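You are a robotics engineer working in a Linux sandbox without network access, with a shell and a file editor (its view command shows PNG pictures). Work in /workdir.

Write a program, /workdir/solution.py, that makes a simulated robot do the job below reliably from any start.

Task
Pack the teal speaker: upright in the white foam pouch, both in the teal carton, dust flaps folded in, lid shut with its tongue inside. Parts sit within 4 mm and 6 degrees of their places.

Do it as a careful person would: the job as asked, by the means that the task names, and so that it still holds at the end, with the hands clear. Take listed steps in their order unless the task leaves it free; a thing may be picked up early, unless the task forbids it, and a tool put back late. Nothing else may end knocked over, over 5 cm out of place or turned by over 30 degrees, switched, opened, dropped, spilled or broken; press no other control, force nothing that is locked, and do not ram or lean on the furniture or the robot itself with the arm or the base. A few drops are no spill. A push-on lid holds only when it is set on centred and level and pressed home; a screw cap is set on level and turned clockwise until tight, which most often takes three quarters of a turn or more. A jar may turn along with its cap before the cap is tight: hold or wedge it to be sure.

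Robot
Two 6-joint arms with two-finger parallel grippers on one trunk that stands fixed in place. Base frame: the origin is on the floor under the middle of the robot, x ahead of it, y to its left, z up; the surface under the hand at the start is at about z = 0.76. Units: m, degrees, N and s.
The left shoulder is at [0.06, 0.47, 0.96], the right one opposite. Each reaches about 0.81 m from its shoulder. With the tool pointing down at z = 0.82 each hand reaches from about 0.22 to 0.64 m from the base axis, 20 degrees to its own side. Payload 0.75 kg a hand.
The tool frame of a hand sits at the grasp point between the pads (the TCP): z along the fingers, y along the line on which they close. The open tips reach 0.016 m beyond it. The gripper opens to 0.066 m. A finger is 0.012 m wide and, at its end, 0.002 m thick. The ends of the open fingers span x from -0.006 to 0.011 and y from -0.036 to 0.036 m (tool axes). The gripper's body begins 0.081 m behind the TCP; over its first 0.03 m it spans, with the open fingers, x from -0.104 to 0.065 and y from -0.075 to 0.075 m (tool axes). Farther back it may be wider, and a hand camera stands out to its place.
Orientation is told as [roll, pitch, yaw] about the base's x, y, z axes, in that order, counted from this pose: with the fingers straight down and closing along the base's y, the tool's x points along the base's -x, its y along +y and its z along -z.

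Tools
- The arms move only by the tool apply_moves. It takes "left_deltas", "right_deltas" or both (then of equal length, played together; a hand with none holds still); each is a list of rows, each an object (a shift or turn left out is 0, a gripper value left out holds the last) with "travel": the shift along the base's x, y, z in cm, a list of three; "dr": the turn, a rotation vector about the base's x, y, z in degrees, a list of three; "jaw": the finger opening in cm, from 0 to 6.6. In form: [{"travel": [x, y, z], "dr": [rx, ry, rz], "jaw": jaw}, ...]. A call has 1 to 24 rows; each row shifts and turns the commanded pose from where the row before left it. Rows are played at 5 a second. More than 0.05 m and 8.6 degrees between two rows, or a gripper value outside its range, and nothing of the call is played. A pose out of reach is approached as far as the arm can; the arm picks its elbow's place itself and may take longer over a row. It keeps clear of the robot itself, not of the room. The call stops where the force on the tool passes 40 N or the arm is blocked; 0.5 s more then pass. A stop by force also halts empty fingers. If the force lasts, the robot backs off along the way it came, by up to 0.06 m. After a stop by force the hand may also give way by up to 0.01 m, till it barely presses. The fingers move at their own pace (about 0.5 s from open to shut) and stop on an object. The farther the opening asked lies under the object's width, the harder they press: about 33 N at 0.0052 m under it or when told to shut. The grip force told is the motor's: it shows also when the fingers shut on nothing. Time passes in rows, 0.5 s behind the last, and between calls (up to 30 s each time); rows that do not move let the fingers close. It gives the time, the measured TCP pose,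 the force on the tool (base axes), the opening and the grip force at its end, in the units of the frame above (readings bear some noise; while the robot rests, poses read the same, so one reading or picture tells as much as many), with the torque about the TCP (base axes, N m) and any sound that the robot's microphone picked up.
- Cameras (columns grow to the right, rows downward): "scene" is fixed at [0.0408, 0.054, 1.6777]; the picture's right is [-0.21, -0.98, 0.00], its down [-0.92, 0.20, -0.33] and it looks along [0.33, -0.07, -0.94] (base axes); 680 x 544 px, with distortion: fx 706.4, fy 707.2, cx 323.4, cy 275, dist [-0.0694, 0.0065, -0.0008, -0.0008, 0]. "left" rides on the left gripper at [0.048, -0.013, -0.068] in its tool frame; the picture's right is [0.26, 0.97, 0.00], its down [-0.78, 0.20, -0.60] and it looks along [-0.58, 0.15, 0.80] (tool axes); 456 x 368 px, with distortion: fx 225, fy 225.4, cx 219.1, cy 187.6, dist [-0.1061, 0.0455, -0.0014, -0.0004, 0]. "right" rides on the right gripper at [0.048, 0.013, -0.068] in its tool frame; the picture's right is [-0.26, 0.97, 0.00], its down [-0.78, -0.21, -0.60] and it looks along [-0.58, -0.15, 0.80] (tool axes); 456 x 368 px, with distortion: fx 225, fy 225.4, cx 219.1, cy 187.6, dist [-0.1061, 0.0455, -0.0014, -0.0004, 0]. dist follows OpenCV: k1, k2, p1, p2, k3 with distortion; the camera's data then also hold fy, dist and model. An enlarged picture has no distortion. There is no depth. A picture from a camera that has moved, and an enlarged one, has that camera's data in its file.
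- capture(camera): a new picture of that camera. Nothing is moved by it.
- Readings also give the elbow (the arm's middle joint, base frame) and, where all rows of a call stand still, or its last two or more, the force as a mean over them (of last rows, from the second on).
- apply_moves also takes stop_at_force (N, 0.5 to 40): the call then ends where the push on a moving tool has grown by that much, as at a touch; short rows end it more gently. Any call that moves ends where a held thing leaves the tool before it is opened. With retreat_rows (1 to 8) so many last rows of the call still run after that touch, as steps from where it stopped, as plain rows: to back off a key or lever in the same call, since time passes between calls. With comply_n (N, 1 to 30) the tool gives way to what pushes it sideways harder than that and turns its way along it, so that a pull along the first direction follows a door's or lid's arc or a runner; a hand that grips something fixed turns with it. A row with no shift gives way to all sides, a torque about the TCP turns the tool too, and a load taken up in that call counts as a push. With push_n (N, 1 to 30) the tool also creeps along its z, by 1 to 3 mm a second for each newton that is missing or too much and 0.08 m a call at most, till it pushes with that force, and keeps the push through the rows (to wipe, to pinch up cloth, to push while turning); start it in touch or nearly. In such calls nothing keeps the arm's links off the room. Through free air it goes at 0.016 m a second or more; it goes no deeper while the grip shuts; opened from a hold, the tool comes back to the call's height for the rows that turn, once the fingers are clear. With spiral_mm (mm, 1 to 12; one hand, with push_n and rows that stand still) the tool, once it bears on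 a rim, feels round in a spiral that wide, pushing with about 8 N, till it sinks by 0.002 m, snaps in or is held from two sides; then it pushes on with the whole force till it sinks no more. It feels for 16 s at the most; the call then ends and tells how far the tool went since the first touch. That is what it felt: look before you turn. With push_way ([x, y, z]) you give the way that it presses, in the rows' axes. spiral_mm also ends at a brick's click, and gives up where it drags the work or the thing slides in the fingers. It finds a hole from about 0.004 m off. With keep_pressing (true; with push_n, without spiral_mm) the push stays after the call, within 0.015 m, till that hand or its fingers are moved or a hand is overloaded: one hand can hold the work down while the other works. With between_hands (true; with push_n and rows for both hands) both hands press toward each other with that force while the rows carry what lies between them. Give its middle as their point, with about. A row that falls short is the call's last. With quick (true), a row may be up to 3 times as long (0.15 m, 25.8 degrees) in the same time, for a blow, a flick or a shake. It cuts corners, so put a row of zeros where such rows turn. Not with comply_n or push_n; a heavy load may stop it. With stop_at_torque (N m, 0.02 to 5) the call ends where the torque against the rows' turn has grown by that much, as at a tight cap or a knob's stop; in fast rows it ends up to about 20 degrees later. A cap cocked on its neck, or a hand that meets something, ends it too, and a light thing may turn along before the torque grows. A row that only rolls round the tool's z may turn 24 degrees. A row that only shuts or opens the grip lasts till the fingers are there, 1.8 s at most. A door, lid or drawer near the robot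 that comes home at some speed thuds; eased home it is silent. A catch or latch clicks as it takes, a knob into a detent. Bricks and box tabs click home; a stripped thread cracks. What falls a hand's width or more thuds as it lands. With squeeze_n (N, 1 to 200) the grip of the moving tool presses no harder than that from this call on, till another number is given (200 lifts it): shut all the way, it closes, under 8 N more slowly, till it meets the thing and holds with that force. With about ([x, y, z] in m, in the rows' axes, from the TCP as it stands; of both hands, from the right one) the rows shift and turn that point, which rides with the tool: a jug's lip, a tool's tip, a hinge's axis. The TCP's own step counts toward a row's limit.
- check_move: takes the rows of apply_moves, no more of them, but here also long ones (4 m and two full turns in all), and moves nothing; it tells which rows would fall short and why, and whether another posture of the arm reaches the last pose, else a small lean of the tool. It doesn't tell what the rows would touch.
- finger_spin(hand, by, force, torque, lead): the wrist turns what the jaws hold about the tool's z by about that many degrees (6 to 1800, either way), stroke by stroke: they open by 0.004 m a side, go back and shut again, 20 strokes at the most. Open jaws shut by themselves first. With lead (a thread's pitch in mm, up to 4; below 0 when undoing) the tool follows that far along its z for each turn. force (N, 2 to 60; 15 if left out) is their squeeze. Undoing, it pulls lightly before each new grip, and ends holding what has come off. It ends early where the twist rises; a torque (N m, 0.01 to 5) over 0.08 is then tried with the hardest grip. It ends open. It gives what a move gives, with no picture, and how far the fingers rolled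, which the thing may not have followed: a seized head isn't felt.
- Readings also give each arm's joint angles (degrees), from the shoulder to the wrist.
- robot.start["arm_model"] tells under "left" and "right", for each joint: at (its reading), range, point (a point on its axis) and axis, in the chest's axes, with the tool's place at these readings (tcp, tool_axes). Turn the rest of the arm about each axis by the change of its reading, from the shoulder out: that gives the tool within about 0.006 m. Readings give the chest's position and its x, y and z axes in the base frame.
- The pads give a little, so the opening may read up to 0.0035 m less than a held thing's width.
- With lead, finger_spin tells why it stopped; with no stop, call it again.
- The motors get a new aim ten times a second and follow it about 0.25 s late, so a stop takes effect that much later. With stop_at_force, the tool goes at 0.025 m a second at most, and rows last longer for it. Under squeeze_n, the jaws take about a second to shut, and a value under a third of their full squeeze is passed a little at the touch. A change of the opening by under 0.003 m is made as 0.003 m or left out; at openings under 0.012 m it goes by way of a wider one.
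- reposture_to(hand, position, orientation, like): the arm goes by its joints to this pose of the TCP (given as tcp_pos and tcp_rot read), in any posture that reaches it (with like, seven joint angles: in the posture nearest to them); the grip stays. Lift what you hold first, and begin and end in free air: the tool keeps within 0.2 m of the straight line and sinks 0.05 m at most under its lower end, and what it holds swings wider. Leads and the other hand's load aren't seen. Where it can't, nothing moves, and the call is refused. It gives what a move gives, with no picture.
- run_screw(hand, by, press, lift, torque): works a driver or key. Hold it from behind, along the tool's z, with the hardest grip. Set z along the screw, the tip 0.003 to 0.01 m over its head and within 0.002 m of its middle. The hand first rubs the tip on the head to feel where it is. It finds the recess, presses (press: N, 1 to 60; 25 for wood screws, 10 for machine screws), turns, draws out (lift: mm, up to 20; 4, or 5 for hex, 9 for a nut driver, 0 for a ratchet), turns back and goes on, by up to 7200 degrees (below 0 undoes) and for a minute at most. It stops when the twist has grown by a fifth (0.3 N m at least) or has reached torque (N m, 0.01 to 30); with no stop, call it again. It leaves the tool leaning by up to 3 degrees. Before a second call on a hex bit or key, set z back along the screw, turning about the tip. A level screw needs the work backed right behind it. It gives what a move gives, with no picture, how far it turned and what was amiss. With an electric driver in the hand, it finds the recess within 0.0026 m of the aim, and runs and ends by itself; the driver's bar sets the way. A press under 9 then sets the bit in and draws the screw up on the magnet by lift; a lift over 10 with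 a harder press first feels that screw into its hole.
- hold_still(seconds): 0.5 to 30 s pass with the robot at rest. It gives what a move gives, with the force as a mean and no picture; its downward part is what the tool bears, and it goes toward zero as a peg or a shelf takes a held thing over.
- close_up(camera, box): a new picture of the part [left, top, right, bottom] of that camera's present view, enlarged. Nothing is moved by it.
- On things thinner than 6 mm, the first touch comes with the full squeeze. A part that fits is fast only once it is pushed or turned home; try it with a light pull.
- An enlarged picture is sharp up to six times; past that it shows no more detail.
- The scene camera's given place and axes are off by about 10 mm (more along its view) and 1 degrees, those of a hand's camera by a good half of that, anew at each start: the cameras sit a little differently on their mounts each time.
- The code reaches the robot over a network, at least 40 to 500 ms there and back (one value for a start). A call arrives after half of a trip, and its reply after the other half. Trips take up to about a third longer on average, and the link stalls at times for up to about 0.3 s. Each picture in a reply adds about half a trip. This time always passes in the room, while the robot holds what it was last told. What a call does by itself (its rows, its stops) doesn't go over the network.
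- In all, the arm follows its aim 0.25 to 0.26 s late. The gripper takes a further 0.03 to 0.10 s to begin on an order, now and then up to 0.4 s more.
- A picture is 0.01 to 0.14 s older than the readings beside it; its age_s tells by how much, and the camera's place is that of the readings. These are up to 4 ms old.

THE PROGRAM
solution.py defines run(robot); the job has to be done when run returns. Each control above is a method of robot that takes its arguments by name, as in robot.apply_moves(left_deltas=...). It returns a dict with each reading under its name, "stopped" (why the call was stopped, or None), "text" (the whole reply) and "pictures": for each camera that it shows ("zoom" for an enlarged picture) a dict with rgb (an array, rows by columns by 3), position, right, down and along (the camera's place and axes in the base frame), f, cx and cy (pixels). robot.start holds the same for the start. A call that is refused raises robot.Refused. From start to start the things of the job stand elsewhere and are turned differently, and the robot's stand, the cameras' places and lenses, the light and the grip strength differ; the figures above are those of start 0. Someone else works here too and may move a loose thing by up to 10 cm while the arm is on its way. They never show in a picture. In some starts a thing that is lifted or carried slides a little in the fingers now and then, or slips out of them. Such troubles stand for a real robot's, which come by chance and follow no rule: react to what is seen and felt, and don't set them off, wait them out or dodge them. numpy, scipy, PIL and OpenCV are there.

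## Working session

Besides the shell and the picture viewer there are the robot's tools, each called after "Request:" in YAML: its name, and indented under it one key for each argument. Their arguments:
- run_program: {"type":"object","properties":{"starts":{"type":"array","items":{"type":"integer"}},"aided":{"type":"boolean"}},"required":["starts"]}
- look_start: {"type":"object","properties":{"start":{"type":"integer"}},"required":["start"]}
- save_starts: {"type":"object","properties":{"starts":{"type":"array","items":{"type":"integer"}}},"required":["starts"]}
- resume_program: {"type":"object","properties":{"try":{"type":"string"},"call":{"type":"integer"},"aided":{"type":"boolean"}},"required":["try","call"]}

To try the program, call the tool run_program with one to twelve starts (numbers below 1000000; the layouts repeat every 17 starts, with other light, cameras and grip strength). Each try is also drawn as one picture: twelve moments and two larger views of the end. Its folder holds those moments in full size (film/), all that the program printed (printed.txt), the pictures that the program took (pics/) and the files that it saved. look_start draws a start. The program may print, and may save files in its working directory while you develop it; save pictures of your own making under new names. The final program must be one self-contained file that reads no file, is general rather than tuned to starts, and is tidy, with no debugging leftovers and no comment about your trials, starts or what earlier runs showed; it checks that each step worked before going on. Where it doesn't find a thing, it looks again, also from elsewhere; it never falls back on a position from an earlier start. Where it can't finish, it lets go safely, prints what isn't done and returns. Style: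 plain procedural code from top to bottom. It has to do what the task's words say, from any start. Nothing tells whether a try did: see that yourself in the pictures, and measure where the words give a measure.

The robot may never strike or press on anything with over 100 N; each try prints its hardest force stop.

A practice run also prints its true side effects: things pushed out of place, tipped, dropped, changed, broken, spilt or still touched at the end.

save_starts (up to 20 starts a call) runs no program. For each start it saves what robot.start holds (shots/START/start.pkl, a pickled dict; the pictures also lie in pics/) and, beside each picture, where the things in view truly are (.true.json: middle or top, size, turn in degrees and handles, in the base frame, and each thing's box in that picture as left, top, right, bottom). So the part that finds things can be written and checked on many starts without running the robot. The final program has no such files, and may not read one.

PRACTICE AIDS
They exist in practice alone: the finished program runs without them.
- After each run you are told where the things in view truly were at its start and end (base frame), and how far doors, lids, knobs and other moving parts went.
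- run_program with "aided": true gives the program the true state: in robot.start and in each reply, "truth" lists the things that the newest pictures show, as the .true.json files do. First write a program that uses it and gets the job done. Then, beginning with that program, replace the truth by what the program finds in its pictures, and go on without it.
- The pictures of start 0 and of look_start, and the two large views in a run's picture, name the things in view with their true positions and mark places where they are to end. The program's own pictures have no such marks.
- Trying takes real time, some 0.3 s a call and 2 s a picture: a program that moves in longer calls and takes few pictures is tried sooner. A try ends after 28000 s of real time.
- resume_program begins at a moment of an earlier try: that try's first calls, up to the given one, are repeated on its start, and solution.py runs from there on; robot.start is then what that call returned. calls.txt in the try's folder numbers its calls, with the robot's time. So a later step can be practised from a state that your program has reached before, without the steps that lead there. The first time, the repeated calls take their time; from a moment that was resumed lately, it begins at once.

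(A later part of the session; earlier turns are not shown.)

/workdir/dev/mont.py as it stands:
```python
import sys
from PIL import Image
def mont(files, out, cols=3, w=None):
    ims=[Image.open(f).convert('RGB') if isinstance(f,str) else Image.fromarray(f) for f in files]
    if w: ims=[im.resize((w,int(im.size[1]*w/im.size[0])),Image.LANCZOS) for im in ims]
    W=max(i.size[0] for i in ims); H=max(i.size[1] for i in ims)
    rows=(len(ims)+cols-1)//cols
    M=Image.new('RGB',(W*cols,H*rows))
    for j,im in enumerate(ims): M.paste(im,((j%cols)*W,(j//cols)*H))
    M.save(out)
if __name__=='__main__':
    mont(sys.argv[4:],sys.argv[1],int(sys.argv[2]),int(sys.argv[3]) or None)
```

Request:
run_program:
  starts: [17,18,19,29,30,32]
  aided: true

```text
start 17: the program ran to its end; ended at 376 s after 195 calls; force stops 0; side effects: none; picture: runs/052_start17/film.png
truly, at the start (base frame, m): teal carton middle [0.386, 0.155, 0.819], turned -56.0 degrees; white foam pouch middle [0.435, -0.034, 0.805], turned 177.0 degrees; teal speaker middle [0.297, -0.122, 0.808], turned 43.0 degrees; right teal dust flap middle [0.347, 0.21, 0.889], turned to 132.0 degrees (shut 0.0, open 90.0); tongue of the teal carton middle [0.32, 0.111, 0.926], turned to 100.0 degrees (shut 90.0, open 0.0); teal carton lid middle [0.337, 0.122, 0.899], turned to 140.1 degrees (shut 0.0, open 90.0); left teal dust flap middle [0.422, 0.098, 0.889], turned to 132.0 degrees (shut 0.0, open 90.0); volume knob middle [0.565, -0.157, 0.85], turned to 60.0 degrees (shut 0.0, open 120.0); power key middle [0.562, -0.064, 0.846], slid to -0.0 (shut 0.0, open 0.002); power key middle [0.567, -0.184, 0.846], slid to -0.0 (shut 0.0, open 0.002); volume knob middle [0.563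, -0.037, 0.85], turned to 60.0 degrees (shut 0.0, open 120.0); carrying strap middle [0.555, -0.106, 0.809], turned to -0.0 degrees (shut 0.0, open 180.0); portable speaker middle [0.56, -0.061, 0.802], turned -96.0 degrees; portable speaker middle [0.565, -0.181, 0.802], turned -87.0 degrees; carrying strap middle [0.558, 0.014, 0.809], turned to -0.0 degrees (shut 0.0, open 180.0); power key middle [0.557, 0.056, 0.846], slid to -0.0 (shut 0.0, open 0.002)
truly, at the end (base frame, m): teal carton middle [0.347, 0.135, 0.819], turned 5.0 degrees; white foam pouch middle [0.345, 0.137, 0.809], turned 5.0 degrees; check scale tare button middle [0.274, -0.435, 0.779], slid to -0.0 (shut 0.0, open 0.002); check scale middle [0.36, -0.38, 0.769], turned -90.0 degrees; tongue of the teal carton middle [0.344, 0.168, 0.87], turned to 87.8 degrees (shut 90.0, open 0.0); teal carton lid middle [0.347, 0.134, 0.878], turned to 0.0 degrees (shut 0.0, open 90.0); scrap of tape middle [0.583, 0.473, 0.76], turned -48.0 degrees; right teal dust flap middle [0.309, 0.13, 0.877], turned to 0.6 degrees (shut 0.0, open 90.0); left teal dust flap middle [0.386, 0.137, 0.877], turned to 0.6 degrees (shut 0.0, open 90.0); right dust flap middle [0.621, 0.268, 0.894], turned to 90.0 degrees (shut 0.0, open 90.0)
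truly, parts that move: right teal dust flap turns from 0 (shut) to 90 (open) degrees: 132 at the start, -0 to 132.1 on the way, 0.6 at the end; tongue of the teal carton turns from 90 (shut) to 0 (open) degrees: 100 at the start, 17.1 to 106.2 on the way, 87.8 at the end; teal carton lid turns from 0 (shut) to 90 (open) degrees: 140.1 at the start, -0 to 143.3 on the way, 0 at the end; left teal dust flap turns from 0 (shut) to 90 (open) degrees: 132 at the start, -0 to 132.1 on the way, 0.6 at the end; volume knob turns from 0 (shut) to 120 (open) degrees: 60 at the start, 60 to 60 on the way, 60 at the end; power key slides from 0 (shut) to 2 (open) mm: -0 at the start, -0 to -0 on the way, -0 at the end; volume knob turns from 0 (shut) to 120 (open) degrees: 60 at the start, 60 to 60 on the way, 60 at the end; carrying strap turns from 0 (shut) to 180 (open) degrees: -0 at the start, -0 to -0 on the way, -0 at the end

start 18: the program ran to its end; ended at 378 s after 216 calls; force stops 0; side effects: none; picture: runs/052_start18/film.png
truly, at the start (base frame, m): teal carton middle [0.46, 0.149, 0.819], turned -169.0 degrees; white foam pouch middle [0.416, -0.03, 0.805], turned 156.0 degrees; teal speaker middle [0.42, -0.175, 0.808], turned -88.0 degrees; left teal dust flap middle [0.394, 0.138, 0.889], turned to 132.0 degrees (shut 0.0, open 90.0); teal carton lid middle [0.448, 0.208, 0.899], turned to 140.1 degrees (shut 0.0, open 90.0); right teal dust flap middle [0.525, 0.165, 0.889], turned to 132.0 degrees (shut 0.0, open 90.0); tongue of the teal carton middle [0.444, 0.227, 0.926], turned to 100.0 degrees (shut 90.0, open 0.0); volume knob middle [0.663, -0.087, 0.85], turned to 60.0 degrees (shut 0.0, open 120.0); power key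 middle [0.662, -0.114, 0.846], slid to -0.0 (shut 0.0, open 0.002); power key middle [0.657, 0.006, 0.846], slid to -0.0 (shut 0.0, open 0.002); volume knob middle [0.665, -0.207, 0.85], turned to 60.0 degrees (shut 0.0, open 120.0); volume knob middle [0.654, 0.033, 0.85], turned to 60.0 degrees (shut 0.0, open 120.0); carrying strap middle [0.655, -0.156, 0.809], turned to -0.0 degrees (shut 0.0, open 180.0); portable speaker middle [0.66, -0.112, 0.802], turned -96.0 degrees; carrying strap middle [0.658, -0.036, 0.809], turned to -0.0 degrees (shut 0.0, open 180.0); power key middle [0.667, -0.234, 0.846], slid to -0.0 (shut 0.0, open 0.002)
truly, at the end (base frame, m): teal carton middle [0.404, 0.133, 0.819], turned 4.0 degrees; check scale tare button middle [0.374, -0.485, 0.779], slid to -0.0 (shut 0.0, open 0.002); check scale middle [0.46, -0.43, 0.769], turned -90.0 degrees; tongue of the teal carton middle [0.402, 0.166, 0.87], turned to 87.9 degrees (shut 90.0, open 0.0); teal carton lid middle [0.404, 0.132, 0.878], turned to 0.0 degrees (shut 0.0, open 90.0)
truly, parts that move: left teal dust flap turns from 0 (shut) to 90 (open) degrees: 132 at the start, -0 to 132.1 on the way, 0.6 at the end; teal carton lid turns from 0 (shut) to 90 (open) degrees: 140.1 at the start, -0 to 142.9 on the way, 0 at the end; right teal dust flap turns from 0 (shut) to 90 (open) degrees: 132 at the start, -0 to 132.1 on the way, 0.6 at the end; tongue of the teal carton turns from 90 (shut) to 0 (open) degrees: 100 at the start, 15.4 to 110 on the way, 87.9 at the end; volume knob turns from 0 (shut) to 120 (open) degrees: 60 at the start, 60 to 60 on the way, 60 at the end; power key slides from 0 (shut) to 2 (open) mm: -0 at the start, -0 to -0 on the way, -0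 at the end; volume knob turns from 0 (shut) to 120 (open) degrees: 60 at the start, 60 to 60 on the way, 60 at the end; volume knob turns from 0 (shut) to 120 (open) degrees: 60 at the start, 60 to 60 on the way, 60 at the end

start 19: the program ran to its end; ended at 411 s after 227 calls; force stops 0; side effects: none; picture: runs/052_start19/film.png
truly, at the start (base frame, m): teal carton middle [0.35, -0.005, 0.819], turned 48.0 degrees; white foam pouch middle [0.447, -0.164, 0.805], turned 30.0 degrees; teal speaker middle [0.473, 0.044, 0.808], turned -103.0 degrees; tongue of the teal carton middle [0.409, -0.058, 0.926], turned to 100.0 degrees (shut 90.0, open 0.0); teal carton lid middle [0.394, -0.044, 0.899], turned to 140.1 degrees (shut 0.0, open 90.0); right teal dust flap middle [0.306, -0.056, 0.889], turned to 132.0 degrees (shut 0.0, open 90.0); volume knob middle [0.563, -0.187, 0.85], turned to 60.0 degrees (shut 0.0, open 120.0); power key middle [0.562, -0.214, 0.846], slid to -0.0 (shut 0.0, open 0.002); volume knob middle [0.565, -0.307, 0.85], turned to 60.0 degrees (shut 0.0, open 120.0); left teal dust flap middle [0.396, 0.044, 0.889], turned to 132.0 degrees (shut 0.0, open 90.0); power key middle [0.557, -0.094, 0.846], slid to -0.0 (shut 0.0, open 0.002); power key middle [0.567, -0.334, 0.846], slid to -0.0 (shut 0.0, open 0.002); carrying strap middle [0.555, -0.256, 0.809], turned to -0.0 degrees (shut 0.0, open 180.0); volume knob middle [0.554, -0.067, 0.85], turned to 60.0 degrees (shut 0.0, open 120.0); portable speaker middle [0.56, -0.211, 0.802], turned -96.0 degrees; carrying strap middle [0.558, -0.136, 0.809], turned to -0.0 degrees (shut 0.0, open 180.0)
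truly, at the end (base frame, m): teal carton middle [0.346, 0.124, 0.819], turned 4.0 degrees; check scale middle [0.36, -0.53, 0.769], turned -90.0 degrees; check scale tare button middle [0.274, -0.585, 0.779], slid to -0.0 (shut 0.0, open 0.002); power key middle [0.567, -0.334, 0.846], slid to -0.0 (shut 0.0, open 0.002); tongue of the teal carton middle [0.344, 0.157, 0.87], turned to 87.8 degrees (shut 90.0, open 0.0); volume knob middle [0.565, -0.307, 0.85], turned to 60.0 degrees (shut 0.0, open 120.0); portable speaker middle [0.565, -0.331, 0.802], turned -87.0 degrees; teal carton lid middle [0.347, 0.123, 0.878], turned to 0.0 degrees (shut 0.0, open 90.0); power key middle [0.562, -0.214, 0.846], slid to -0.0 (shut 0.0, open 0.002)
truly, parts that move: tongue of the teal carton turns from 90 (shut) to 0 (open) degrees: 100 at the start, 15 to 106.9 on the way, 87.8 at the end; teal carton lid turns from 0 (shut) to 90 (open) degrees: 140.1 at the start, -0 to 144.1 on the way, 0 at the end; right teal dust flap turns from 0 (shut) to 90 (open) degrees: 132 at the start, -0 to 132.1 on the way, 0.6 at the end; volume knob turns from 0 (shut) to 120 (open) degrees: 60 at the start, 60 to 60 on the way, 60 at the end; power key slides from 0 (shut) to 2 (open) mm: -0 at the start, -0 to -0 on the way, -0 at the end; volume knob turns from 0 (shut) to 120 (open) degrees: 60 at the start, 60 to 60 on the way, 60 at the end; left teal dust flap turns from 0 (shut) to 90 (open) degrees: 132 at the start, -0 to 132.1 on the way, 0.6 at the end; carrying strap turns from 0 (shut) to 180 (open) degrees: -0 at the start, -0 to -0 on the way, -0 at the end

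start 29: the program ran to its end; ended at 631 s after 212 calls; force stops 0; side effects: none; picture: runs/052_start29/film.png
truly, at the start (base frame, m): teal carton middle [0.428, 0.175, 0.819], turned 22.0 degrees; white foam pouch middle [0.323, 0.024, 0.805], turned -114.0 degrees; teal speaker middle [0.308, -0.187, 0.808], turned 155.0 degrees; right teal dust flap middle [0.366, 0.149, 0.889], turned to 132.0 degrees (shut 0.0, open 90.0); tongue of the teal carton middle [0.457, 0.101, 0.926], turned to 100.0 degrees (shut 90.0, open 0.0); teal carton lid middle [0.45, 0.12, 0.899], turned to 140.1 degrees (shut 0.0, open 90.0); left teal dust flap middle [0.491, 0.198, 0.889], turned to 132.0 degrees (shut 0.0, open 90.0); volume knob middle [0.554, 0.033, 0.85], turned to 60.0 degrees (shut 0.0, open 120.0); right dust flap middle [0.621, 0.218, 0.894], turned to 90.0 degrees (shut 0.0, open 90.0); left dust flap middle [0.623, 0.106, 0.894], turned to 90.0 degrees (shut 0.0, open 90.0); power key middle [0.557, 0.006, 0.846], slid to -0.0 (shut 0.0, open 0.002); tuck flap middle [0.653, 0.162, 0.952], turned to 12.0 degrees (shut 90.0, open 0.0); carton lid middle [0.655, 0.162, 0.911], turned to 90.0 degrees (shut 0.0, open 90.0); portable speaker middle [0.555, 0.008, 0.802], turned -86.0 degrees; volume knob middle [0.563, -0.087, 0.85], turned to 60.0 degrees (shut 0.0, open 120.0); power key middle [0.562, -0.114, 0.846], slid to -0.0 (shut 0.0, open 0.002)
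truly, at the end (base frame, m): teal carton middle [0.359, 0.282, 0.795], turned 14.0 degrees; white foam pouch middle [0.353, 0.141, 0.805], turned -175.0 degrees; teal speaker middle [0.353, 0.14, 0.812], turned -174.0 degrees; tongue of the teal carton middle [0.33, 0.393, 0.862], turned to 110.0 degrees (shut 90.0, open 0.0); teal carton lid middle [0.338, 0.365, 0.849], turned to 127.4 degrees (shut 0.0, open 90.0); check scale tare button middle [0.274, -0.485, 0.779], slid to -0.0 (shut 0.0, open 0.002); check scale middle [0.36, -0.43, 0.769], turned -90.0 degrees; left teal dust flap middle [0.406, 0.367, 0.797], turned to 132.0 degrees (shut 0.0, open 90.0); right teal dust flap middle [0.276, 0.334, 0.797], turned to 132.0 degrees (shut 0.0, open 90.0); scrap of tape middle [0.583, 0.423, 0.76], turned -48.0 degrees
truly, parts that move: right teal dust flap turns from 0 (shut) to 90 (open) degrees: 132 at the start, 132 to 132.1 on the way, 132 at the end; tongue of the teal carton turns from 90 (shut) to 0 (open) degrees: 100 at the start, 100 to 110 on the way, 110 at the end; teal carton lid turns from 0 (shut) to 90 (open) degrees: 140.1 at the start, 127.4 to 170 on the way, 127.4 at the end; left teal dust flap turns from 0 (shut) to 90 (open) degrees: 132 at the start, 132 to 132.1 on the way, 132 at the end; volume knob turns from 0 (shut) to 120 (open) degrees: 60 at the start, 60 to 60 on the way, 60 at the end; right dust flap turns from 0 (shut) to 90 (open) degrees: 90 at the start, 90 to 90 on the way, 90 at the end; left dust flap turns from 0 (shut) to 90 (open) degrees: 90 at the start, 90 to 90 on the way, 90 at the end; power key slides from 0 (shut) to 2 (open) mm: -0 at the start, -0 to -0 on the way, -0 at the end
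Going on from a new look: the carton is not where it was seen before
Going on from a new look: the carton is not in sight
Going on from a new look: the carton is not in sight
Going on from a new look: the carton is not in sight
Going on from a new look: the carton is not in sight
Going on from a new look: the carton is not in sight
Going on from a new look: the carton is not in sight
time up

start 30: the program ran to its end; ended at 621 s after 339 calls; force stops 0; side effects: gift lid is still touched; picture: runs/052_start30/film.png
truly, at the start (base frame, m): teal carton middle [0.477, 0.134, 0.819], turned 161.0 degrees; white foam pouch middle [0.449, -0.034, 0.805], turned 101.0 degrees; teal speaker middle [0.426, -0.157, 0.808], turned -71.0 degrees; left teal dust flap middle [0.414, 0.158, 0.889], turned to 132.0 degrees (shut 0.0, open 90.0); right teal dust flap middle [0.541, 0.114, 0.889], turned to 132.0 degrees (shut 0.0, open 90.0); power key middle [0.662, -0.114, 0.846], slid to -0.0 (shut 0.0, open 0.002); volume knob middle [0.663, -0.087, 0.85], turned to 60.0 degrees (shut 0.0, open 120.0); volume knob middle [0.665, -0.207, 0.85], turned to 60.0 degrees (shut 0.0, open 120.0); power key middle [0.667, -0.234, 0.846], slid to -0.0 (shut 0.0, open 0.002); carrying strap middle [0.655, -0.156, 0.809], turned to -0.0 degrees (shut 0.0, open 180.0); teal carton lid middle [0.497, 0.191, 0.899], turned to 140.1 degrees (shut 0.0, open 90.0); check scale middle [0.46, -0.43, 0.769], turned -90.0 degrees; portable speaker middle [0.66, -0.112, 0.802], turned -96.0 degrees; power key middle [0.657, 0.006, 0.846], slid to -0.0 (shut 0.0, open 0.002); tongue of the teal carton middle [0.503, 0.209, 0.926], turned to 100.0 degrees (shut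 90.0, open 0.0); carrying strap middle [0.658, -0.036, 0.809], turned to -0.0 degrees (shut 0.0, open 180.0)
truly, at the end (base frame, m): teal carton middle [0.387, 0.142, 0.819], turned 6.0 degrees; white foam pouch middle [0.387, 0.141, 0.809], turned -175.0 degrees; teal speaker middle [0.388, 0.139, 0.816], turned 6.0 degrees; teal carton lid middle [0.387, 0.14, 0.878], turned to 0.0 degrees (shut 0.0, open 90.0); tongue of the teal carton middle [0.384, 0.174, 0.87], turned to 87.8 degrees (shut 90.0, open 0.0); right teal dust flap middle [0.349, 0.136, 0.877], turned to 0.6 degrees (shut 0.0, open 90.0); volume knob middle [0.654, 0.033, 0.85], turned to 60.0 degrees (shut 0.0, open 120.0); power key middle [0.657, 0.006, 0.846], slid to -0.0 (shut 0.0, open 0.002); portable speaker middle [0.655, 0.008, 0.802], turned -86.0 degrees; left dust flap middle [0.723, 0.106, 0.894], turned to 90.0 degrees (shut 0.0, open 90.0); right dust flap middle [0.721, 0.218, 0.894], turned to 90.0 degrees (shut 0.0, open 90.0); speaker carton middle [0.721, 0.162, 0.819], turned 91.0 degrees; volume knob middle [0.663, -0.087, 0.85], turned to 60.0 degrees (shut 0.0, open 120.0); carton lid middle [0.755, 0.162, 0.911], turned to 90.0 degrees (shut 0.0, open 90.0); tuck flap middle [0.753, 0.162, 0.952], turned to 12.0 degrees (shut 90.0, open 0.0); power key middle [0.662, -0.114, 0.846], slid to -0.0 (shut 0.0, open 0.002)
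truly, parts that move: left teal dust flap turns from 0 (shut) to 90 (open) degrees: 132 at the start, -0 to 132.1 on the way, 0.6 at the end; right teal dust flap turns from 0 (shut) to 90 (open) degrees: 132 at the start, -0 to 132.1 on the way, 0.6 at the end; power key slides from 0 (shut) to 2 (open) mm: -0 at the start, -0 to -0 on the way, -0 at the end; volume knob turns from 0 (shut) to 120 (open) degrees: 60 at the start, 60 to 60 on the way, 60 at the end; volume knob turns from 0 (shut) to 120 (open) degrees: 60 at the start, 60 to 60 on the way, 60 at the end; carrying strap turns from 0 (shut) to 180 (open) degrees: -0 at the start, -0 to -0 on the way, -0 at the end; teal carton lid turns from 0 (shut) to 90 (open) degrees: 140.1 at the start, -0 to 143.4 on the way, 0 at the end; tongue of the teal carton turns from 90 (shut) to 0 (open) degrees: 100 at the start, 0.4 to 110 on the way, 87.8 at the end
Going on from a new look: the lid does not stay shut
time up

start 32: the program ran to its end; ended at 470 s after 207 calls; force stops 0; side effects: none; picture: runs/052_start32/film.png
truly, at the start (base frame, m): teal carton middle [0.471, 0.104, 0.819], turned -85.0 degrees; white foam pouch middle [0.407, -0.079, 0.805], turned 153.0 degrees; teal speaker middle [0.516, -0.052, 0.808], turned 100.0 degrees; tongue of the teal carton middle [0.392, 0.098, 0.926], turned to 100.0 degrees (shut 90.0, open 0.0); teal carton lid middle [0.412, 0.1, 0.899], turned to 140.1 degrees (shut 0.0, open 90.0); left teal dust flap middle [0.475, 0.037, 0.889], turned to 132.0 degrees (shut 0.0, open 90.0); right teal dust flap middle [0.464, 0.171, 0.889], turned to 132.0 degrees (shut 0.0, open 90.0); volume knob middle [0.615, -0.157, 0.85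], turned to 60.0 degrees (shut 0.0, open 120.0); power key middle [0.612, -0.064, 0.846], slid to -0.0 (shut 0.0, open 0.002); volume knob middle [0.613, -0.037, 0.85], turned to 60.0 degrees (shut 0.0, open 120.0); power key middle [0.617, -0.184, 0.846], slid to -0.0 (shut 0.0, open 0.002); carrying strap middle [0.605, -0.106, 0.809], turned to -0.0 degrees (shut 0.0, open 180.0); portable speaker middle [0.61, -0.061, 0.802], turned -96.0 degrees; portable speaker middle [0.615, -0.181, 0.802], turned -87.0 degrees; power key middle [0.607, 0.056, 0.846], slid to -0.0 (shut 0.0, open 0.002); check scale middle [0.41, -0.38, 0.769], turned -90.0 degrees
truly, at the end (base frame, m): teal carton middle [0.346, 0.137, 0.819], turned 5.0 degrees; white foam pouch middle [0.345, 0.139, 0.809], turned -176.0 degrees; teal speaker middle [0.345, 0.138, 0.816], turned 5.0 degrees; check scale tare button middle [0.324, -0.435, 0.779], slid to -0.0 (shut 0.0, open 0.002); check scale middle [0.41, -0.38, 0.769], turned -90.0 degrees; tongue of the teal carton middle [0.343, 0.171, 0.905], turned to 22.8 degrees (shut 90.0, open 0.0); teal carton lid middle [0.346, 0.132, 0.892], turned to 23.9 degrees (shut 0.0, open 90.0); right teal dust flap middle [0.308, 0.132, 0.878], turned to 4.1 degrees (shut 0.0, open 90.0); left teal dust flap middle [0.385, 0.138, 0.878], turned to 4.1 degrees (shut 0.0, open 90.0)
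truly, parts that move: tongue of the teal carton turns from 90 (shut) to 0 (open) degrees: 100 at the start, 0.5 to 110 on the way, 22.8 at the end; teal carton lid turns from 0 (shut) to 90 (open) degrees: 140.1 at the start, -0 to 144.4 on the way, 23.9 at the end; left teal dust flap turns from 0 (shut) to 90 (open) degrees: 132 at the start, -0 to 132.1 on the way, 4.1 at the end; right teal dust flap turns from 0 (shut) to 90 (open) degrees: 132 at the start, -0 to 132.1 on the way, 4.1 at the end; volume knob turns from 0 (shut) to 120 (open) degrees: 60 at the start, 60 to 60 on the way, 60 at the end; power key slides from 0 (shut) to 2 (open) mm: -0 at the start, -0 to -0 on the way, -0 at the end; volume knob turns from 0 (shut) to 120 (open) degrees: 60 at the start, 60 to 60 on the way, 60 at the end; carrying strap turns from 0 (shut) to 180 (open) degrees: -0 at the start, -0 to -0 on the way, -0 at the end
```

```bash
cd /workdir; grep -vE "settle|fingers|follow miss" runs/052_start29/dbg.txt | cut -c1-230 | sed -n 1,75p
```

```text
[5] bench carton fit 7 q0.46 [445. 200.  21.] car [428, 175, 819] 22.0 t0
[5] bench pouch fit 15 q0.51 [340.  48.  66.] pou [323, 24, 805] -114.0 t0
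[5] bench speaker fit 19 q0.16 [ 323. -163.  154.] spe [308, -187, 808] 155.0 t0
[9] look l pouch fit 22 q1.00 change [-32.1  11.3  -0.5  -0.8] tilt [-0.  0.] vs truth [-6.8 -0.6 -0.5]
[12] look l pouch fit 24 q0.99 change [ 0.3 -0.9  0.1  0.7] tilt [0.  0.1] vs truth [-5.9 -0.7 -0.4]
[15] look l pouch fit 26 q1.00 change [-1.5  0.  -0.4 -0.2] tilt [-0.1  0. ] vs truth [-6.5 -2.1 -0.8]
[17] look l pouch fit 27 q1.00 change [-0.4  0.2  0.3  0. ] tilt [-0. -0.] vs truth [-6.9 -2.4 -0.5]
[19] look l pouch fit 28 q1.00 change [ 0.2 -0.2  0.2  0. ] tilt [0.1 0.1] vs truth [-6.6 -2.3 -0.3]
[19] area [ 221. -251.  487.  247.] error [-23.25 -26.22]
[19] CK stock car [428, 175, 819] 22.0 t0 f+ 132.0 f- 132.0 lid 140.1 pou [323, 24, 805] -114.0 t0 spe [308, -187, 808] 155.0 t0 tongue 100.0 t=41.2 real=102
[19] == move speaker right pitch 0 pouch t=41.2 real=102
[24] look r pouch fit 31 q1.00 change [ 2.5 -3.6  0.2  0.9] tilt [ 0. -0.] vs truth [-2.3 -1.5 -0.1]
[27] look r pouch fit 33 q1.00 change [-3.3 -3.8 -0.5 -0.3] tilt [0.1 0. ] vs truth [-0.1 -6.1 -0.6]
[30] look r pouch fit 35 q1.00 change [ 0.1 -1.4  0.  -0.7] tilt [-0.  -0.2] vs truth [ 1.2 -6.6 -0.6]
[32] look r pouch fit 36 q1.00 change [-0.   0.7  0.2  0.3] tilt [-0.2 -0.2] vs truth [ 0.5 -6.3 -0.4]
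[34] look r pouch fit 37 q0.99 change [-0.1 -0.  -0.2 -0. ] tilt [-0.   0.1] vs truth [ 0.5 -6.4 -0.6]
[36] look r pouch fit 38 q1.00 change [-0.1  0.   0.3 -0.1] tilt [0.2 0.1] vs truth [ 0.4 -6.5 -0.3]
[38] look r speaker fit 39 q0.95 change [-7.   1.9 -0.4  0.2] tilt [-0.  0.] vs truth [-2.4 -6.8 -0.4]
[40] look r speaker fit 40 q0.94 change [ 0.  -0.6 -1.2  0.1] tilt [ 0. -0.] vs truth [-2.2 -6.2 -1.6]
[42]   lower True [-0.6 -0.7 -2.2]
[43]   jaw 0 {'squeeze_n': 25} 0.0519 22.9 pou [323, 24, 805] -114.0 t0 spe [307, -188, 808] 155.0 t0
[44] CK pick car [428, 175, 819] 22.0 t0 f+ 132.0 f- 132.0 lid 140.1 pou [323, 24, 805] -114.0 t0 spe [308, -188, 827] 155.0 t0 tongue 100.0 t=81.2 real=204
[44]   side view firmness 3.2
[46]   hold True fit 41 q0.91 gap 0.0519 change [ 0.7  1.5 -0.6  0.   0.7 -0.2] tips [ 0.5 -0.6 65.1]
[46] look r pouch fit 42 q1.00 change [ 0.2  0.4  0.  -0.2] tilt [-0. -0.] vs truth [ 0.1 -6.1 -0.3]
[48]   hold True fit 43 q0.98 gap 0.0519 change [-0.1 -0.1 -0.   0.3 -0.6  0.1] tips [ 0.4 -0.6 65.1]
[52]   lower True [1.3 2.7 1.7]
[53]   lower True [-0.4 -0.1  0.8]
[54]   hold True fit 44 q0.90 gap 0.0519 change [-0.2  0.  -0.   0.3  0.1 -0.1] tips [ 0.6 -0.6 65.1]
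[54] look r pouch fit 45 q0.40 NONE
[60]   jaw 0.057 {} 0.0566 0.0 pou [322, 24, 805] -114.0 t0 spe [319, 23, 812] -114.0 t0
[63] look r pouch fit 46 q1.00 change [-0.6  0.8 -0.  -0. ] tilt [-0.1  0.2] vs truth [ 0.2 -6.3 -0.3]
[63]   SHOWS pouch True q [0.25 0.97] seat [-2.1  1.8] true [ 2.1 -2.3  4.   0. ] 
[63] SEAT speaker True q [0.25 0.97] seen [-2.1  1.8  4. ] true [ 2.1 -2.3  4.   0. ] 
[63] CK carry car [428, 175, 819] 22.0 t0 f+ 132.0 f- 132.0 lid 140.1 pou [322, 24, 805] -114.0 t0 spe [319, 23, 812] -114.0 t0 tongue 100.0 t=106.0 real=274
[63] == move carton left pitch 0 [350. 135.   5.] t=106.0 real=274
[66] look l carton fit 49 q0.95 change [ 0.7 -1.2 -1.3 -0.4] tilt [0.5 0.2] vs truth [-5.3 -2.5 -1.3] folds [131.4 132.3 142.3 100. ] f+ 132.0 f- 132.0 lid 140.1 tongue 100.0
[68] look l carton fit 50 q0.95 change [ 0.3 -0.2 -0.1 -0.1] tilt [ 0. -0.] vs truth [-5.  -2.6 -1.4] folds [132.2 132.  141.  100. ] f+ 132.0 f- 132.0 lid 140.1 tongue 100.0
[70]   lower True [ 0.1  0.2 -1.1]
[71]   jaw 0 {'squeeze_n': 12} 0.0008 13.9 pou [322, 24, 805] -114.0 t0 spe [319, 23, 812] -114.0 t0
[72] CK pick car [429, 175, 827] 21.0 t1 f+ 132.0 f- 132.0 lid 144.2 pou [322, 24, 805] -114.0 t0 spe [319, 23, 812] -114.0 t0 tongue 100.0 t=121.4 real=313
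[74]   hold True fit 50 q0.95 gap 0.0008 change [-0.  0. -0. -0. -0.  0.] tips [-0.8 35.6 97. ]
[76]   jaw 0.02 {} 0.0199 0.0 pou [322, 24, 805] -114.0 t0 spe [319, 23, 812] -114.0 t0
[79] look l carton fit 51 q0.97 change [ 0.5  1.7 -0.7 -0.1] tilt [0.6 0.4] vs truth [-5.5 -2.  -0.7] folds [131.2 132.2 145.6  99.9] f+ 132.0 f- 132.0 lid 144.2 tongue 100.0
[79] CK carry car [354, 140, 819] 5.0 t0 f+ 132.0 f- 132.0 lid 144.2 pou [322, 24, 805] -114.0 t0 spe [319, 23, 812] -114.0 t0 tongue 100.0 t=130.0 real=338
[79] == move pouch left pitch 20 carton t=130.0 real=338
[81] look l carton fit 52 q0.97 change [ 0.1  0.1  0.2 -0. ] tilt [0.6 0.3] vs truth [-5.4 -1.9 -0.5] folds [131.2 132.1 145.3  99.9] f+ 132.0 f- 132.0 lid 144.2 tongue 100.0
[83] look l pouch fit 53 q1.00 change [1.  8.3 0.2 0. ] tilt [-0.3 -0.3] vs truth [-6.9 -1.9 -0.2]
[85] look l pouch fit 54 q1.00 change [-0.  -0.1  0.  -0. ] tilt [-0. -0.] vs truth [-6.9 -2.  -0.1]
[87]   lower True [-0.6 -0.  -0.1]
[88]   jaw 0 {'squeeze_n': 25} 0.0566 22.0 pou [321, 24, 805] -114.0 t0 spe [320, 22, 812] -114.0 t0
[89] CK pick car [354, 140, 819] 5.0 t0 f+ 132.0 f- 132.0 lid 144.2 pou [321, 26, 821] -114.0 t0 spe [320, 24, 828] -114.0 t0 tongue 100.0 t=143.1 real=372
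[89]   side view firmness 1.9
[92]   hold True fit 55 q0.89 gap 0.0562 change [-0.   0.6  0.7  0.2 -0.1 -0.1] tips [ 0.  -0.1 68.6]
[94]   lower True [0.3 1.2 0.3]
[95]   lower True [-0.5  0.2 -0.3]
[96]   hold True fit 56 q1.00 gap 0.0562 change [ 0.2  0.1 -0.4 -0.   0.1 -0. ] tips [-0.1 -0.1 69. ]
[96] look l carton fit 57 q0.57 NONE
[102]   jaw 0.066 {} 0.0659 0.1 pou [353, 141, 805] -175.0 t0 spe [353, 140, 812] -174.0 t0
[106] FAIL look the carton is not where it was seen before fit 59 0.22
[106] FAIL shows_speaker the carton is not where it was seen before fit 59 0.22
[106] FAIL is_seated the carton is not where it was seen before fit 59 0.22
[106] FAIL carry the carton is not where it was seen before fit 59 0.22
[110] bench carton fit 67 q0.51 None car [359, 282, 795] 14.0 t90
[112] bench carton fit 75 q0.35 None car [359, 282, 795] 14.0 t90
[115] bench carton fit 83 q0.29 None car [359, 282, 795] 14.0 t90
[118] bench carton fit 91 q0.16 None car [359, 282, 795] 14.0 t90
[121] bench carton fit 99 q0.25 None car [359, 282, 795] 14.0 t90
[122] FAIL take_stock the carton is not in sight fit 99 0.25
[125] bench carton fit 107 q0.34 None car [359, 282, 795] 14.0 t90
[127] bench carton fit 115 q0.25 None car [359, 282, 795] 14.0 t90
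[130] bench carton fit 123 q0.31 None car [359, 282, 795] 14.0 t90
[133] bench carton fit 131 q0.10 None car [359, 282, 795] 14.0 t90
[136] bench carton fit 139 q0.18 None car [359, 282, 795] 14.0 t90
[137] FAIL take_stock the carton is not in sight fit 139 0.18
```

View /workdir/runs/052_start29/film.png

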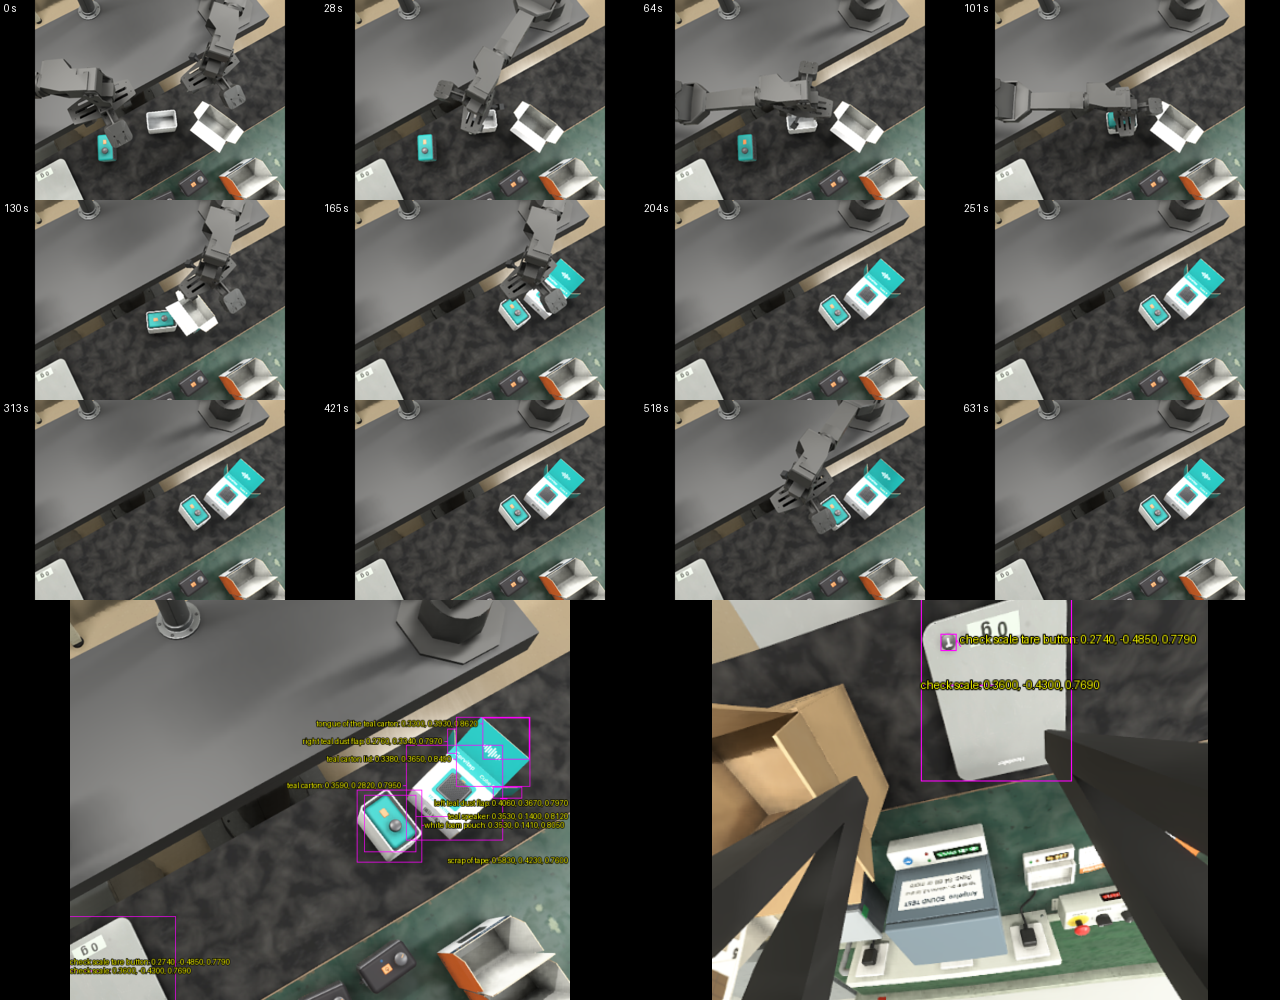

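```bash
cd /workdir && cat dev/lid.sh; for s in 32; do n=$(grep -n "CK raise_lid" runs/052_start$s/dbg.txt | head -1 | cut -d: -f1); tail -n +$((n-8)) runs/052_start$s/dbg.txt | grep -vE "settle|fingers" | sed -E 's/change \[[^]]*\] tilt \[[^]]*\] vs truth \[[^]]*\]//; s/pou \[[^]]*\] [-0-9.]* t[0-9]* spe \[[^]]*\] [-0-9.]* t[0-9]*//' | cut -c1-170; done
```

```text
#!/bin/sh
# lid.sh RUN FROM TO : only lid and tongue truths
awk -v a=${2:-0} -v b=${3:-99999} '{n=substr($1,2)+0} n>=a && n<=b' /workdir/runs/$1/dbg.txt | python3 -c "
import sys, re
out = []
for l in sys.stdin:
    m = re.search(r'lid (-?[\d.]+) .*tongue (-?[\d.]+)', l); n = l.split()[0][1:-1]
    tag = 'look' if ' look ' in l else l.split()[2] if ' CK ' in l else 'fol' if 'follow' in l else 'jaw' if ' jaw ' in l else None
    if 'FAIL' in l: out.append('FAIL')
    if ' push ' in l: out[-1] += '(p%s)' % l.split()[2]
    if m and tag and tag != 'look': out.append('%s:%s %.0f/%.0f' % (n, tag[:5], float(m[1]), float(m[2])))
    elif m and tag: out.append('%.0f/%.0f' % (float(m[1]), float(m[2])))
print(' | '.join(out))"
[141]   follow miss [ 0.  -0.2  2.5] elbow 92 car [345, 134, 819] 5.0 t0 lid 141.8 tongue 100.1
[142] CK fold_flap car [345, 134, 819] 5.0 t0 f+ 40.6 f- 38.3 lid 141.8  tongue 100.1 IN [0. 0. 4. 0.] [0.1 1.  4.  0. ] t=295.2 real=965
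[145] look l carton fit 69 q0.97  folds [ 43.1  41.2 143.2  99.9] f+ 40.6 f- 38.3 lid 141.8 tongue 100.1
[148]   ! apply_moves None heard: thud
[148]   jaw 0 {'squeeze_n': 3} 0.0004 26.8 car [345, 136, 819] 5.0 t0 lid 144.4  tongue 74.5
[149]   follow miss [-0.8 -0.7  1.4] elbow 95 car [346, 138, 820] 5.0 t1 lid 89.2 tongue 17.8
[150]   jaw 0.05 {} 0.0503 0.0 car [346, 136, 819] 5.0 t0 lid 100.9  tongue 36.0
[151] CK raise_lid car [346, 136, 819] 5.0 t0 f+ 41.1 f- 38.9 lid 100.9  tongue 36.0 IN [0.1 1.  4.  0. ] [-0.7  3.1  4.   0. ] t=325.8 real=1073
[153] look l carton fit 71 q0.96  folds [ 42.5  43.9 101.3  35.8] f+ 41.1 f- 38.9 lid 100.9 tongue 36.0
[156] look r carton fit 73 q0.84  folds [42.5 43.9 99.7 34.7] f+ 41.1 f- 38.9 lid 100.9 tongue 36.0
[159] CK get_behind_lid car [346, 136, 819] 5.0 t0 f+ 41.1 f- 38.9 lid 100.9  tongue 36.0 IN [0.1 1.  4.  0. ] [-0.7  3.1  4.   0. ] t=345.2 real=1134
[162]   ! apply_moves None heard: thud, thud
[163]   follow miss [ 0.2 -0.3 -1.4] elbow 73 car [346, 136, 819] 5.0 t0 lid 46.4 tongue 36.9
[163]   push 46.0 tips [  0.2  -4.6 154.6] F [-5.2, -8.6, 1.4]
[164] CK lower_lid car [346, 136, 819] 5.0 t0 f+ 8.5 f- 8.5 lid 45.8  tongue 37.1 IN [0.1 1.  4.  0. ] [-0.7  3.1  4.   0. ] t=363.1 real=1209
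[165]   follow miss [ 0.2  1.  -0.7] elbow 70 car [346, 136, 819] 5.0 t0 lid 23.7 tongue 37.4
[165]   push 26.0 tips [  0.3   7.9 142.8] F [-5.4, -7.0, 1.8]
[167] look l carton fit 74 q0.68  folds [ 5.  -0.  23.3 38.4] f+ 4.1 f- 4.1 lid 23.6 tongue 37.7
[167]   watch lid 23.3 tips [ -2.9  64.1 142.5]
[168]   follow miss [0.3 1.  1.3] elbow 70 car [346, 136, 819] 5.0 t0 lid 23.6 tongue 37.8
[168]   push 23.7 tips [  0.4   8.8 143.2] F [-1.6, -5.1, 0.1]
[169] look l carton fit 75 q0.68  folds [ 5.  -0.  23.4 38.3] f+ 4.1 f- 4.1 lid 23.7 tongue 37.8
[169]   watch lid 23.4 tips [ -3.1  64.1 142.2]
[170]   follow miss [ 0.6  1.3 -0.7] elbow 70 car [346, 136, 819] 5.0 t0 lid 18.3 tongue 38.0
[170]   push 21.3 tips [  0.7  10.1 139.4] F [-4.7, -6.7, 2.2]
[171] look l carton fit 77 q0.49  folds [ 5.  -0.  17.1 14.2] f+ 3.0 f- 3.0 lid 16.4 tongue 38.0
[171]   watch lid 17.1 tips [ -3.2  62.6 141.7]
[172]   follow miss [-2.   2.2 -3.1] elbow 70 car [346, 136, 819] 5.0 t0 lid 19.4 tongue 38.1
[172]   push 25.2 tips [ -1.7   9.8 139.9] F [6.2, 9.6, -5.0]
[173] look l carton fit 78 q0.64  folds [ 5.  -0.1 20.1 17.5] f+ 3.6 f- 3.6 lid 20.4 tongue 38.1
[173]   watch lid 20.1 tips [ -3.3  64.3 141.5]
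[175] look l carton fit 79 q0.76  folds [ 5.  -0.1 20.7 24.7] f+ 3.7 f- 3.7 lid 21.0 tongue 38.2
[175]   watch lid 20.7 tips [ -1.6  51.8 133.3]
[176]   ! apply_moves None heard: thud
[176]   follow miss [-0.1  0.1 -1. ] elbow 117 car [346, 137, 819] 5.0 t0 lid 25.1 tongue 93.2
[177] look l carton fit 80 q0.80  folds [ 9.  -0.  25.2 96.6] f+ 4.3 f- 4.3 lid 25.2 tongue 93.6
[177]   watch lid 25.2 tips [ -0.8  31.9 120.9]
[178]   follow miss [0.8 0.7 1. ] elbow 68 car [346, 136, 819] 5.0 t0 lid 5.7 tongue 110.0
[178]   push 8.0 tips [  0.9  13.5 130.6] F [-4.4, -7.4, 3.5]
[179] look l carton fit 81 q0.79  folds [  9.   -0.    6.6 100.1] f+ 1.4 f- 1.4 lid 5.5 tongue 110.0
[179]   watch lid 6.6 tips [ -0.5  32.1 119.9]
[180] CK tuck_tongue car [346, 137, 819] 5.0 t0 f+ 1.3 f- 1.3 lid 5.1  tongue 92.0 IN [0.1 1.  4.  1. ] [-0.8  2.1  4.  -1. ] t=392.4 real=1348
[181]   ! apply_moves None heard: thud, thud
[181]   follow miss [1.7 1.8 7.5] elbow 68 car [346, 137, 819] 5.0 t0 lid -0.0 tongue 87.8
[181]   push -6.0 tips [  1.9  15.9 125.4] F [-3.6, -5.6, 7.2]
[183]   nudge [0.  0.  4.5] z 125.0 lid 0.2 tongue 88.0
[184]   nudge [0.  0.  4.5] z 125.0 lid 0.3 tongue 88.1
[185]   nudge [0.  0.  4.5] z 126.3 lid 1.7 tongue 89.4
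[186]   nudge [0.  0.  4.5] z 129.3 lid 1.7 tongue 89.4
[186] CK ease_off car [346, 137, 819] 5.0 t0 f+ 0.9 f- 0.9 lid 1.7  tongue 89.4 IN [0.1 1.  4.  1. ] [-0.8  2.1  4.  -1. ] t=419.0 real=1432
[187]   follow miss [-2.   1.5 -1.8] elbow 70 car [346, 137, 819] 5.0 t0 lid 1.7 tongue 89.4
[187]   push 26.0 tips [ -1.8   8.6 141.8] F [5.8, 10.6, -4.3]
[189] look l carton fit 82 q0.76  folds [ 0.  -0.   2.8 88.2] f+ 0.9 f- 0.9 lid 1.7 tongue 89.4
[189]   watch lid 2.8 tips [  0.2  63.1 152.5]
[190]   follow miss [0.8 1.8 7.4] elbow 69 car [346, 137, 819] 5.0 t0 lid -0.0 tongue 87.8
[190]   push -6.0 tips [  1.   15.9 125.3] F [-4.6, -7.5, 6.5]
[191]   ! apply_moves None heard: thud
[191]   follow miss [-1.6  1.9 -0.8] elbow 69 car [346, 137, 819] 5.0 t0 lid 23.1 tongue 60.2
[191]   push 26.0 tips [ -1.4   9.  142.7] F [5.7, 10.0, -4.0]
[193] look l carton fit 84 q0.72  folds [ 0.  -0.  22.8 69.8] f+ 4.0 f- 4.0 lid 23.1 tongue 60.1
[193]   watch lid 22.8 tips [  0.5  65.1 153.5]
[194]   ! apply_moves None heard: thud
[194]   follow miss [1.1 1.2 7.7] elbow 69 car [346, 137, 819] 5.0 t0 lid -0.0 tongue 0.5
[194]   push -6.0 tips [  1.2  15.3 125.6] F [-6.7, -8.1, 6.3]
[195]   follow miss [-0.8  0.9 -1. ] elbow 70 car [346, 137, 819] 5.0 t0 lid 23.3 tongue 22.6
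[195]   push 26.0 tips [ -0.7   8.  142.5] F [6.8, 9.6, -3.5]
[197] look l carton fit 86 q0.76  folds [ 0.  -0.1 -1.6 88.2] f+ 4.1 f- 4.1 lid 23.9 tongue 22.8
[197]   watch lid -1.6 tips [  1.2  63.3 153.2]
[197] CK shut_lid car [346, 137, 819] 5.0 t0 f+ 4.1 f- 4.1 lid 23.9  tongue 22.8 IN [0.1 1.  4.  1. ] [-0.8  2.1  4.  -1. ] t=446.7 real=1528
[199]   jaw 0.014 {} 0.0141 0.1 car [346, 137, 819] 5.0 t0 lid 23.9  tongue 22.8
[201]   jaw 0.066 {'squeeze_n': 200} 0.0659 0.1 car [346, 137, 819] 5.0 t0 lid 23.9  tongue 22.8
[203]   jaw 0.014 {} 0.0141 0.1 car [346, 137, 819] 5.0 t0 lid 23.9  tongue 22.8
[205]   jaw 0.066 {'squeeze_n': 200} 0.0659 0.0 car [346, 137, 819] 5.0 t0 lid 23.9  tongue 22.8
[207] END car [346, 137, 819] 5.0 t0 f+ 4.1 f- 4.1 lid 23.9  tongue 22.8 t=469.5 real=1588
```

```bash
cd /workdir && R=runs/052_start32; python3 dev/mont.py /tmp/m.png 4 400 $R/fit_074.jpg $R/fit_077.jpg $R/fit_079.jpg $R/fit_080.jpg $R/fit_082.jpg $R/fit_084.jpg $R/fit_085.jpg $R/fit_086.jpg; for s in 17 18 19 30; do echo "== $s"; n=$(grep -n "CK lower_lid" runs/052_start$s/dbg.txt | head -1 | cut -d: -f1 ); sh dev/lid.sh 052_start$s $(sed -n ${n}p runs/052_start$s/dbg.txt | cut -d']' -f1 | tr -d '['); done
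```

```text
== 17
164:lower 46/36 | 165:fol 23/36(p26.0) | 23/37 | 168:fol 22/37(p24.2) | 22/37 | 22/37 | 172:fol 24/88 | 24/89 | 174:fol 5/106(p8.2) | 5/106 | 176:tuck_ 5/92 | 177:fol -0/88(p-6.0) | 182:ease_ 0/88 | 183:fol 0/88(p26.0) | 0/88 | 185:shut_ 0/88 | 187:jaw 0/88 | 189:jaw 0/88 | 191:jaw 0/88 | 193:jaw 0/88
== 18
172:lower 47/35 | 173:fol 25/36(p26.0) | 25/36 | 176:fol 21/36(p22.3) | 20/36 | 20/36 | 181:fol 21/80 | 21/83 | 21/47 | 20/47 | 188:fol 20/93 | 20/93 | 20/99 | 192:fol 9/110(p10.2) | 9/110 | 194:tuck_ 10/94 | 195:fol -0/88(p-6.0) | 199:ease_ 1/89 | 200:fol 1/89(p26.0) | 1/89 | 203:fol -0/88(p-6.0) | 204:fol 0/88(p26.0) | 0/88 | 206:shut_ 0/88 | 208:jaw 0/88 | 210:jaw 0/88 | 212:jaw 0/88 | 214:jaw 0/88
== 19
185:lower 51/35 | 186:fol 26/35(p26.0) | 25/36 | 189:fol 20/36(p21.9) | 20/36 | 20/36 | 194:fol 21/68 | 21/68 | 21/46 | 21/46 | 201:fol 21/91 | 21/91 | 21/97 | 205:fol 9/107(p9.0) | 9/107 | 207:tuck_ 9/94 | 208:fol -0/88(p-6.0) | 213:ease_ 0/88 | 214:fol 0/88(p26.0) | 0/88 | 216:shut_ 0/88 | 218:jaw 0/88 | 220:jaw 0/88 | 222:jaw 0/88 | 225:jaw 0/88
== 30
179:lower 44/37 | 180:fol 21/37(p26.0) | 21/38 | 21/38 | 186:fol 22/97 | 22/98 | 188:fol 7/110(p12.1) | 7/110 | 190:tuck_ 6/92 | 191:fol -0/88(p-6.0) | 193:ease_ 2/90 | 194:fol 19/58(p26.0) | 19/58 | 197:fol -0/0(p-6.0) | 198:fol 20/22(p26.0) | 21/23 | 22/23 | 206:fol 24/97 | 24/98 | 208:fol 8/109(p9.5) | 8/109 | 210:tuck_ 6/93 | 211:fol -0/88(p-6.0) | 213:ease_ 3/90 | 214:fol 20/58(p26.0) | 21/58 | 217:fol -0/0(p-6.0) | 218:fol 20/23(p26.0) | 20/23 | 21/23 | 223:fol 24/84 | 24/84 | 25/37 | 227:fol 24/37(p22.2) | 24/37 | 229:fol 10/37(p19.2) | 10/37 | 231:fol 15/37(p24.2) | 15/37 | 16/36 | 236:fol 17/98 | 17/98 | 18/105 | 240:fol 10/110(p14.4) | 10/110 | 242:tuck_ 10/94 | 243:fol -0/88(p-6.0) | 245:ease_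 5/92 | 246:fol 10/94(p26.0) | 10/94 | 249:fol -0/88(p-6.0) | 250:fol 19/59(p26.0) | 20/58 | 253:fol -0/0(p-6.0) | 254:fol 19/23(p26.0) | 20/23 | 21/23 | 261:fol 24/94 | 24/94 | 24/102 | 265:fol 4/110(p9.1) | 3/106 | 267:tuck_ 4/91 | 268:fol -0/88(p-6.0) | 270:ease_ 3/90 | 271:fol 20/56(p26.0) | 21/56 | 274:fol -0/0(p-6.0) | 275:fol 20/23(p26.0) | 20/23 | 21/23 | 281:fol 24/96 | 24/96 | 283:fol 7/109(p9.6) | 6/109 | 285:tuck_ 6/92 | 286:fol -0/88(p-6.0) | 291:ease_ 5/92 | 292:fol 5/92(p26.0) | 5/92 | 295:fol -0/88(p-6.0) | 296:fol 20/58(p26.0) | 22/58 | 299:fol -0/0(p-6.0) | 300:fol 20/23(p26.0) | 21/23 | FAIL | 304:jaw 22/23 | 306:jaw 23/24 | 308:jaw 23/24 | 310:jaw 30/24 | 311:stock 30/24 | 30/24 | 30/24 | 318:get_b 30/24 | 319:fol 23/24(p26.0) | 24/24 | 322:fol 20/24(p23.0) | 20/24 | 19/24 | 326:fol 21/72 | 21/72 | 21/35 | 20/35 | 333:fol 20/94 | 20/94 | 335:fol 7/104(p10.7) | 7/105 | 337:tuck_ 7/93 | 338:fol -0/88(p-6.0)
```

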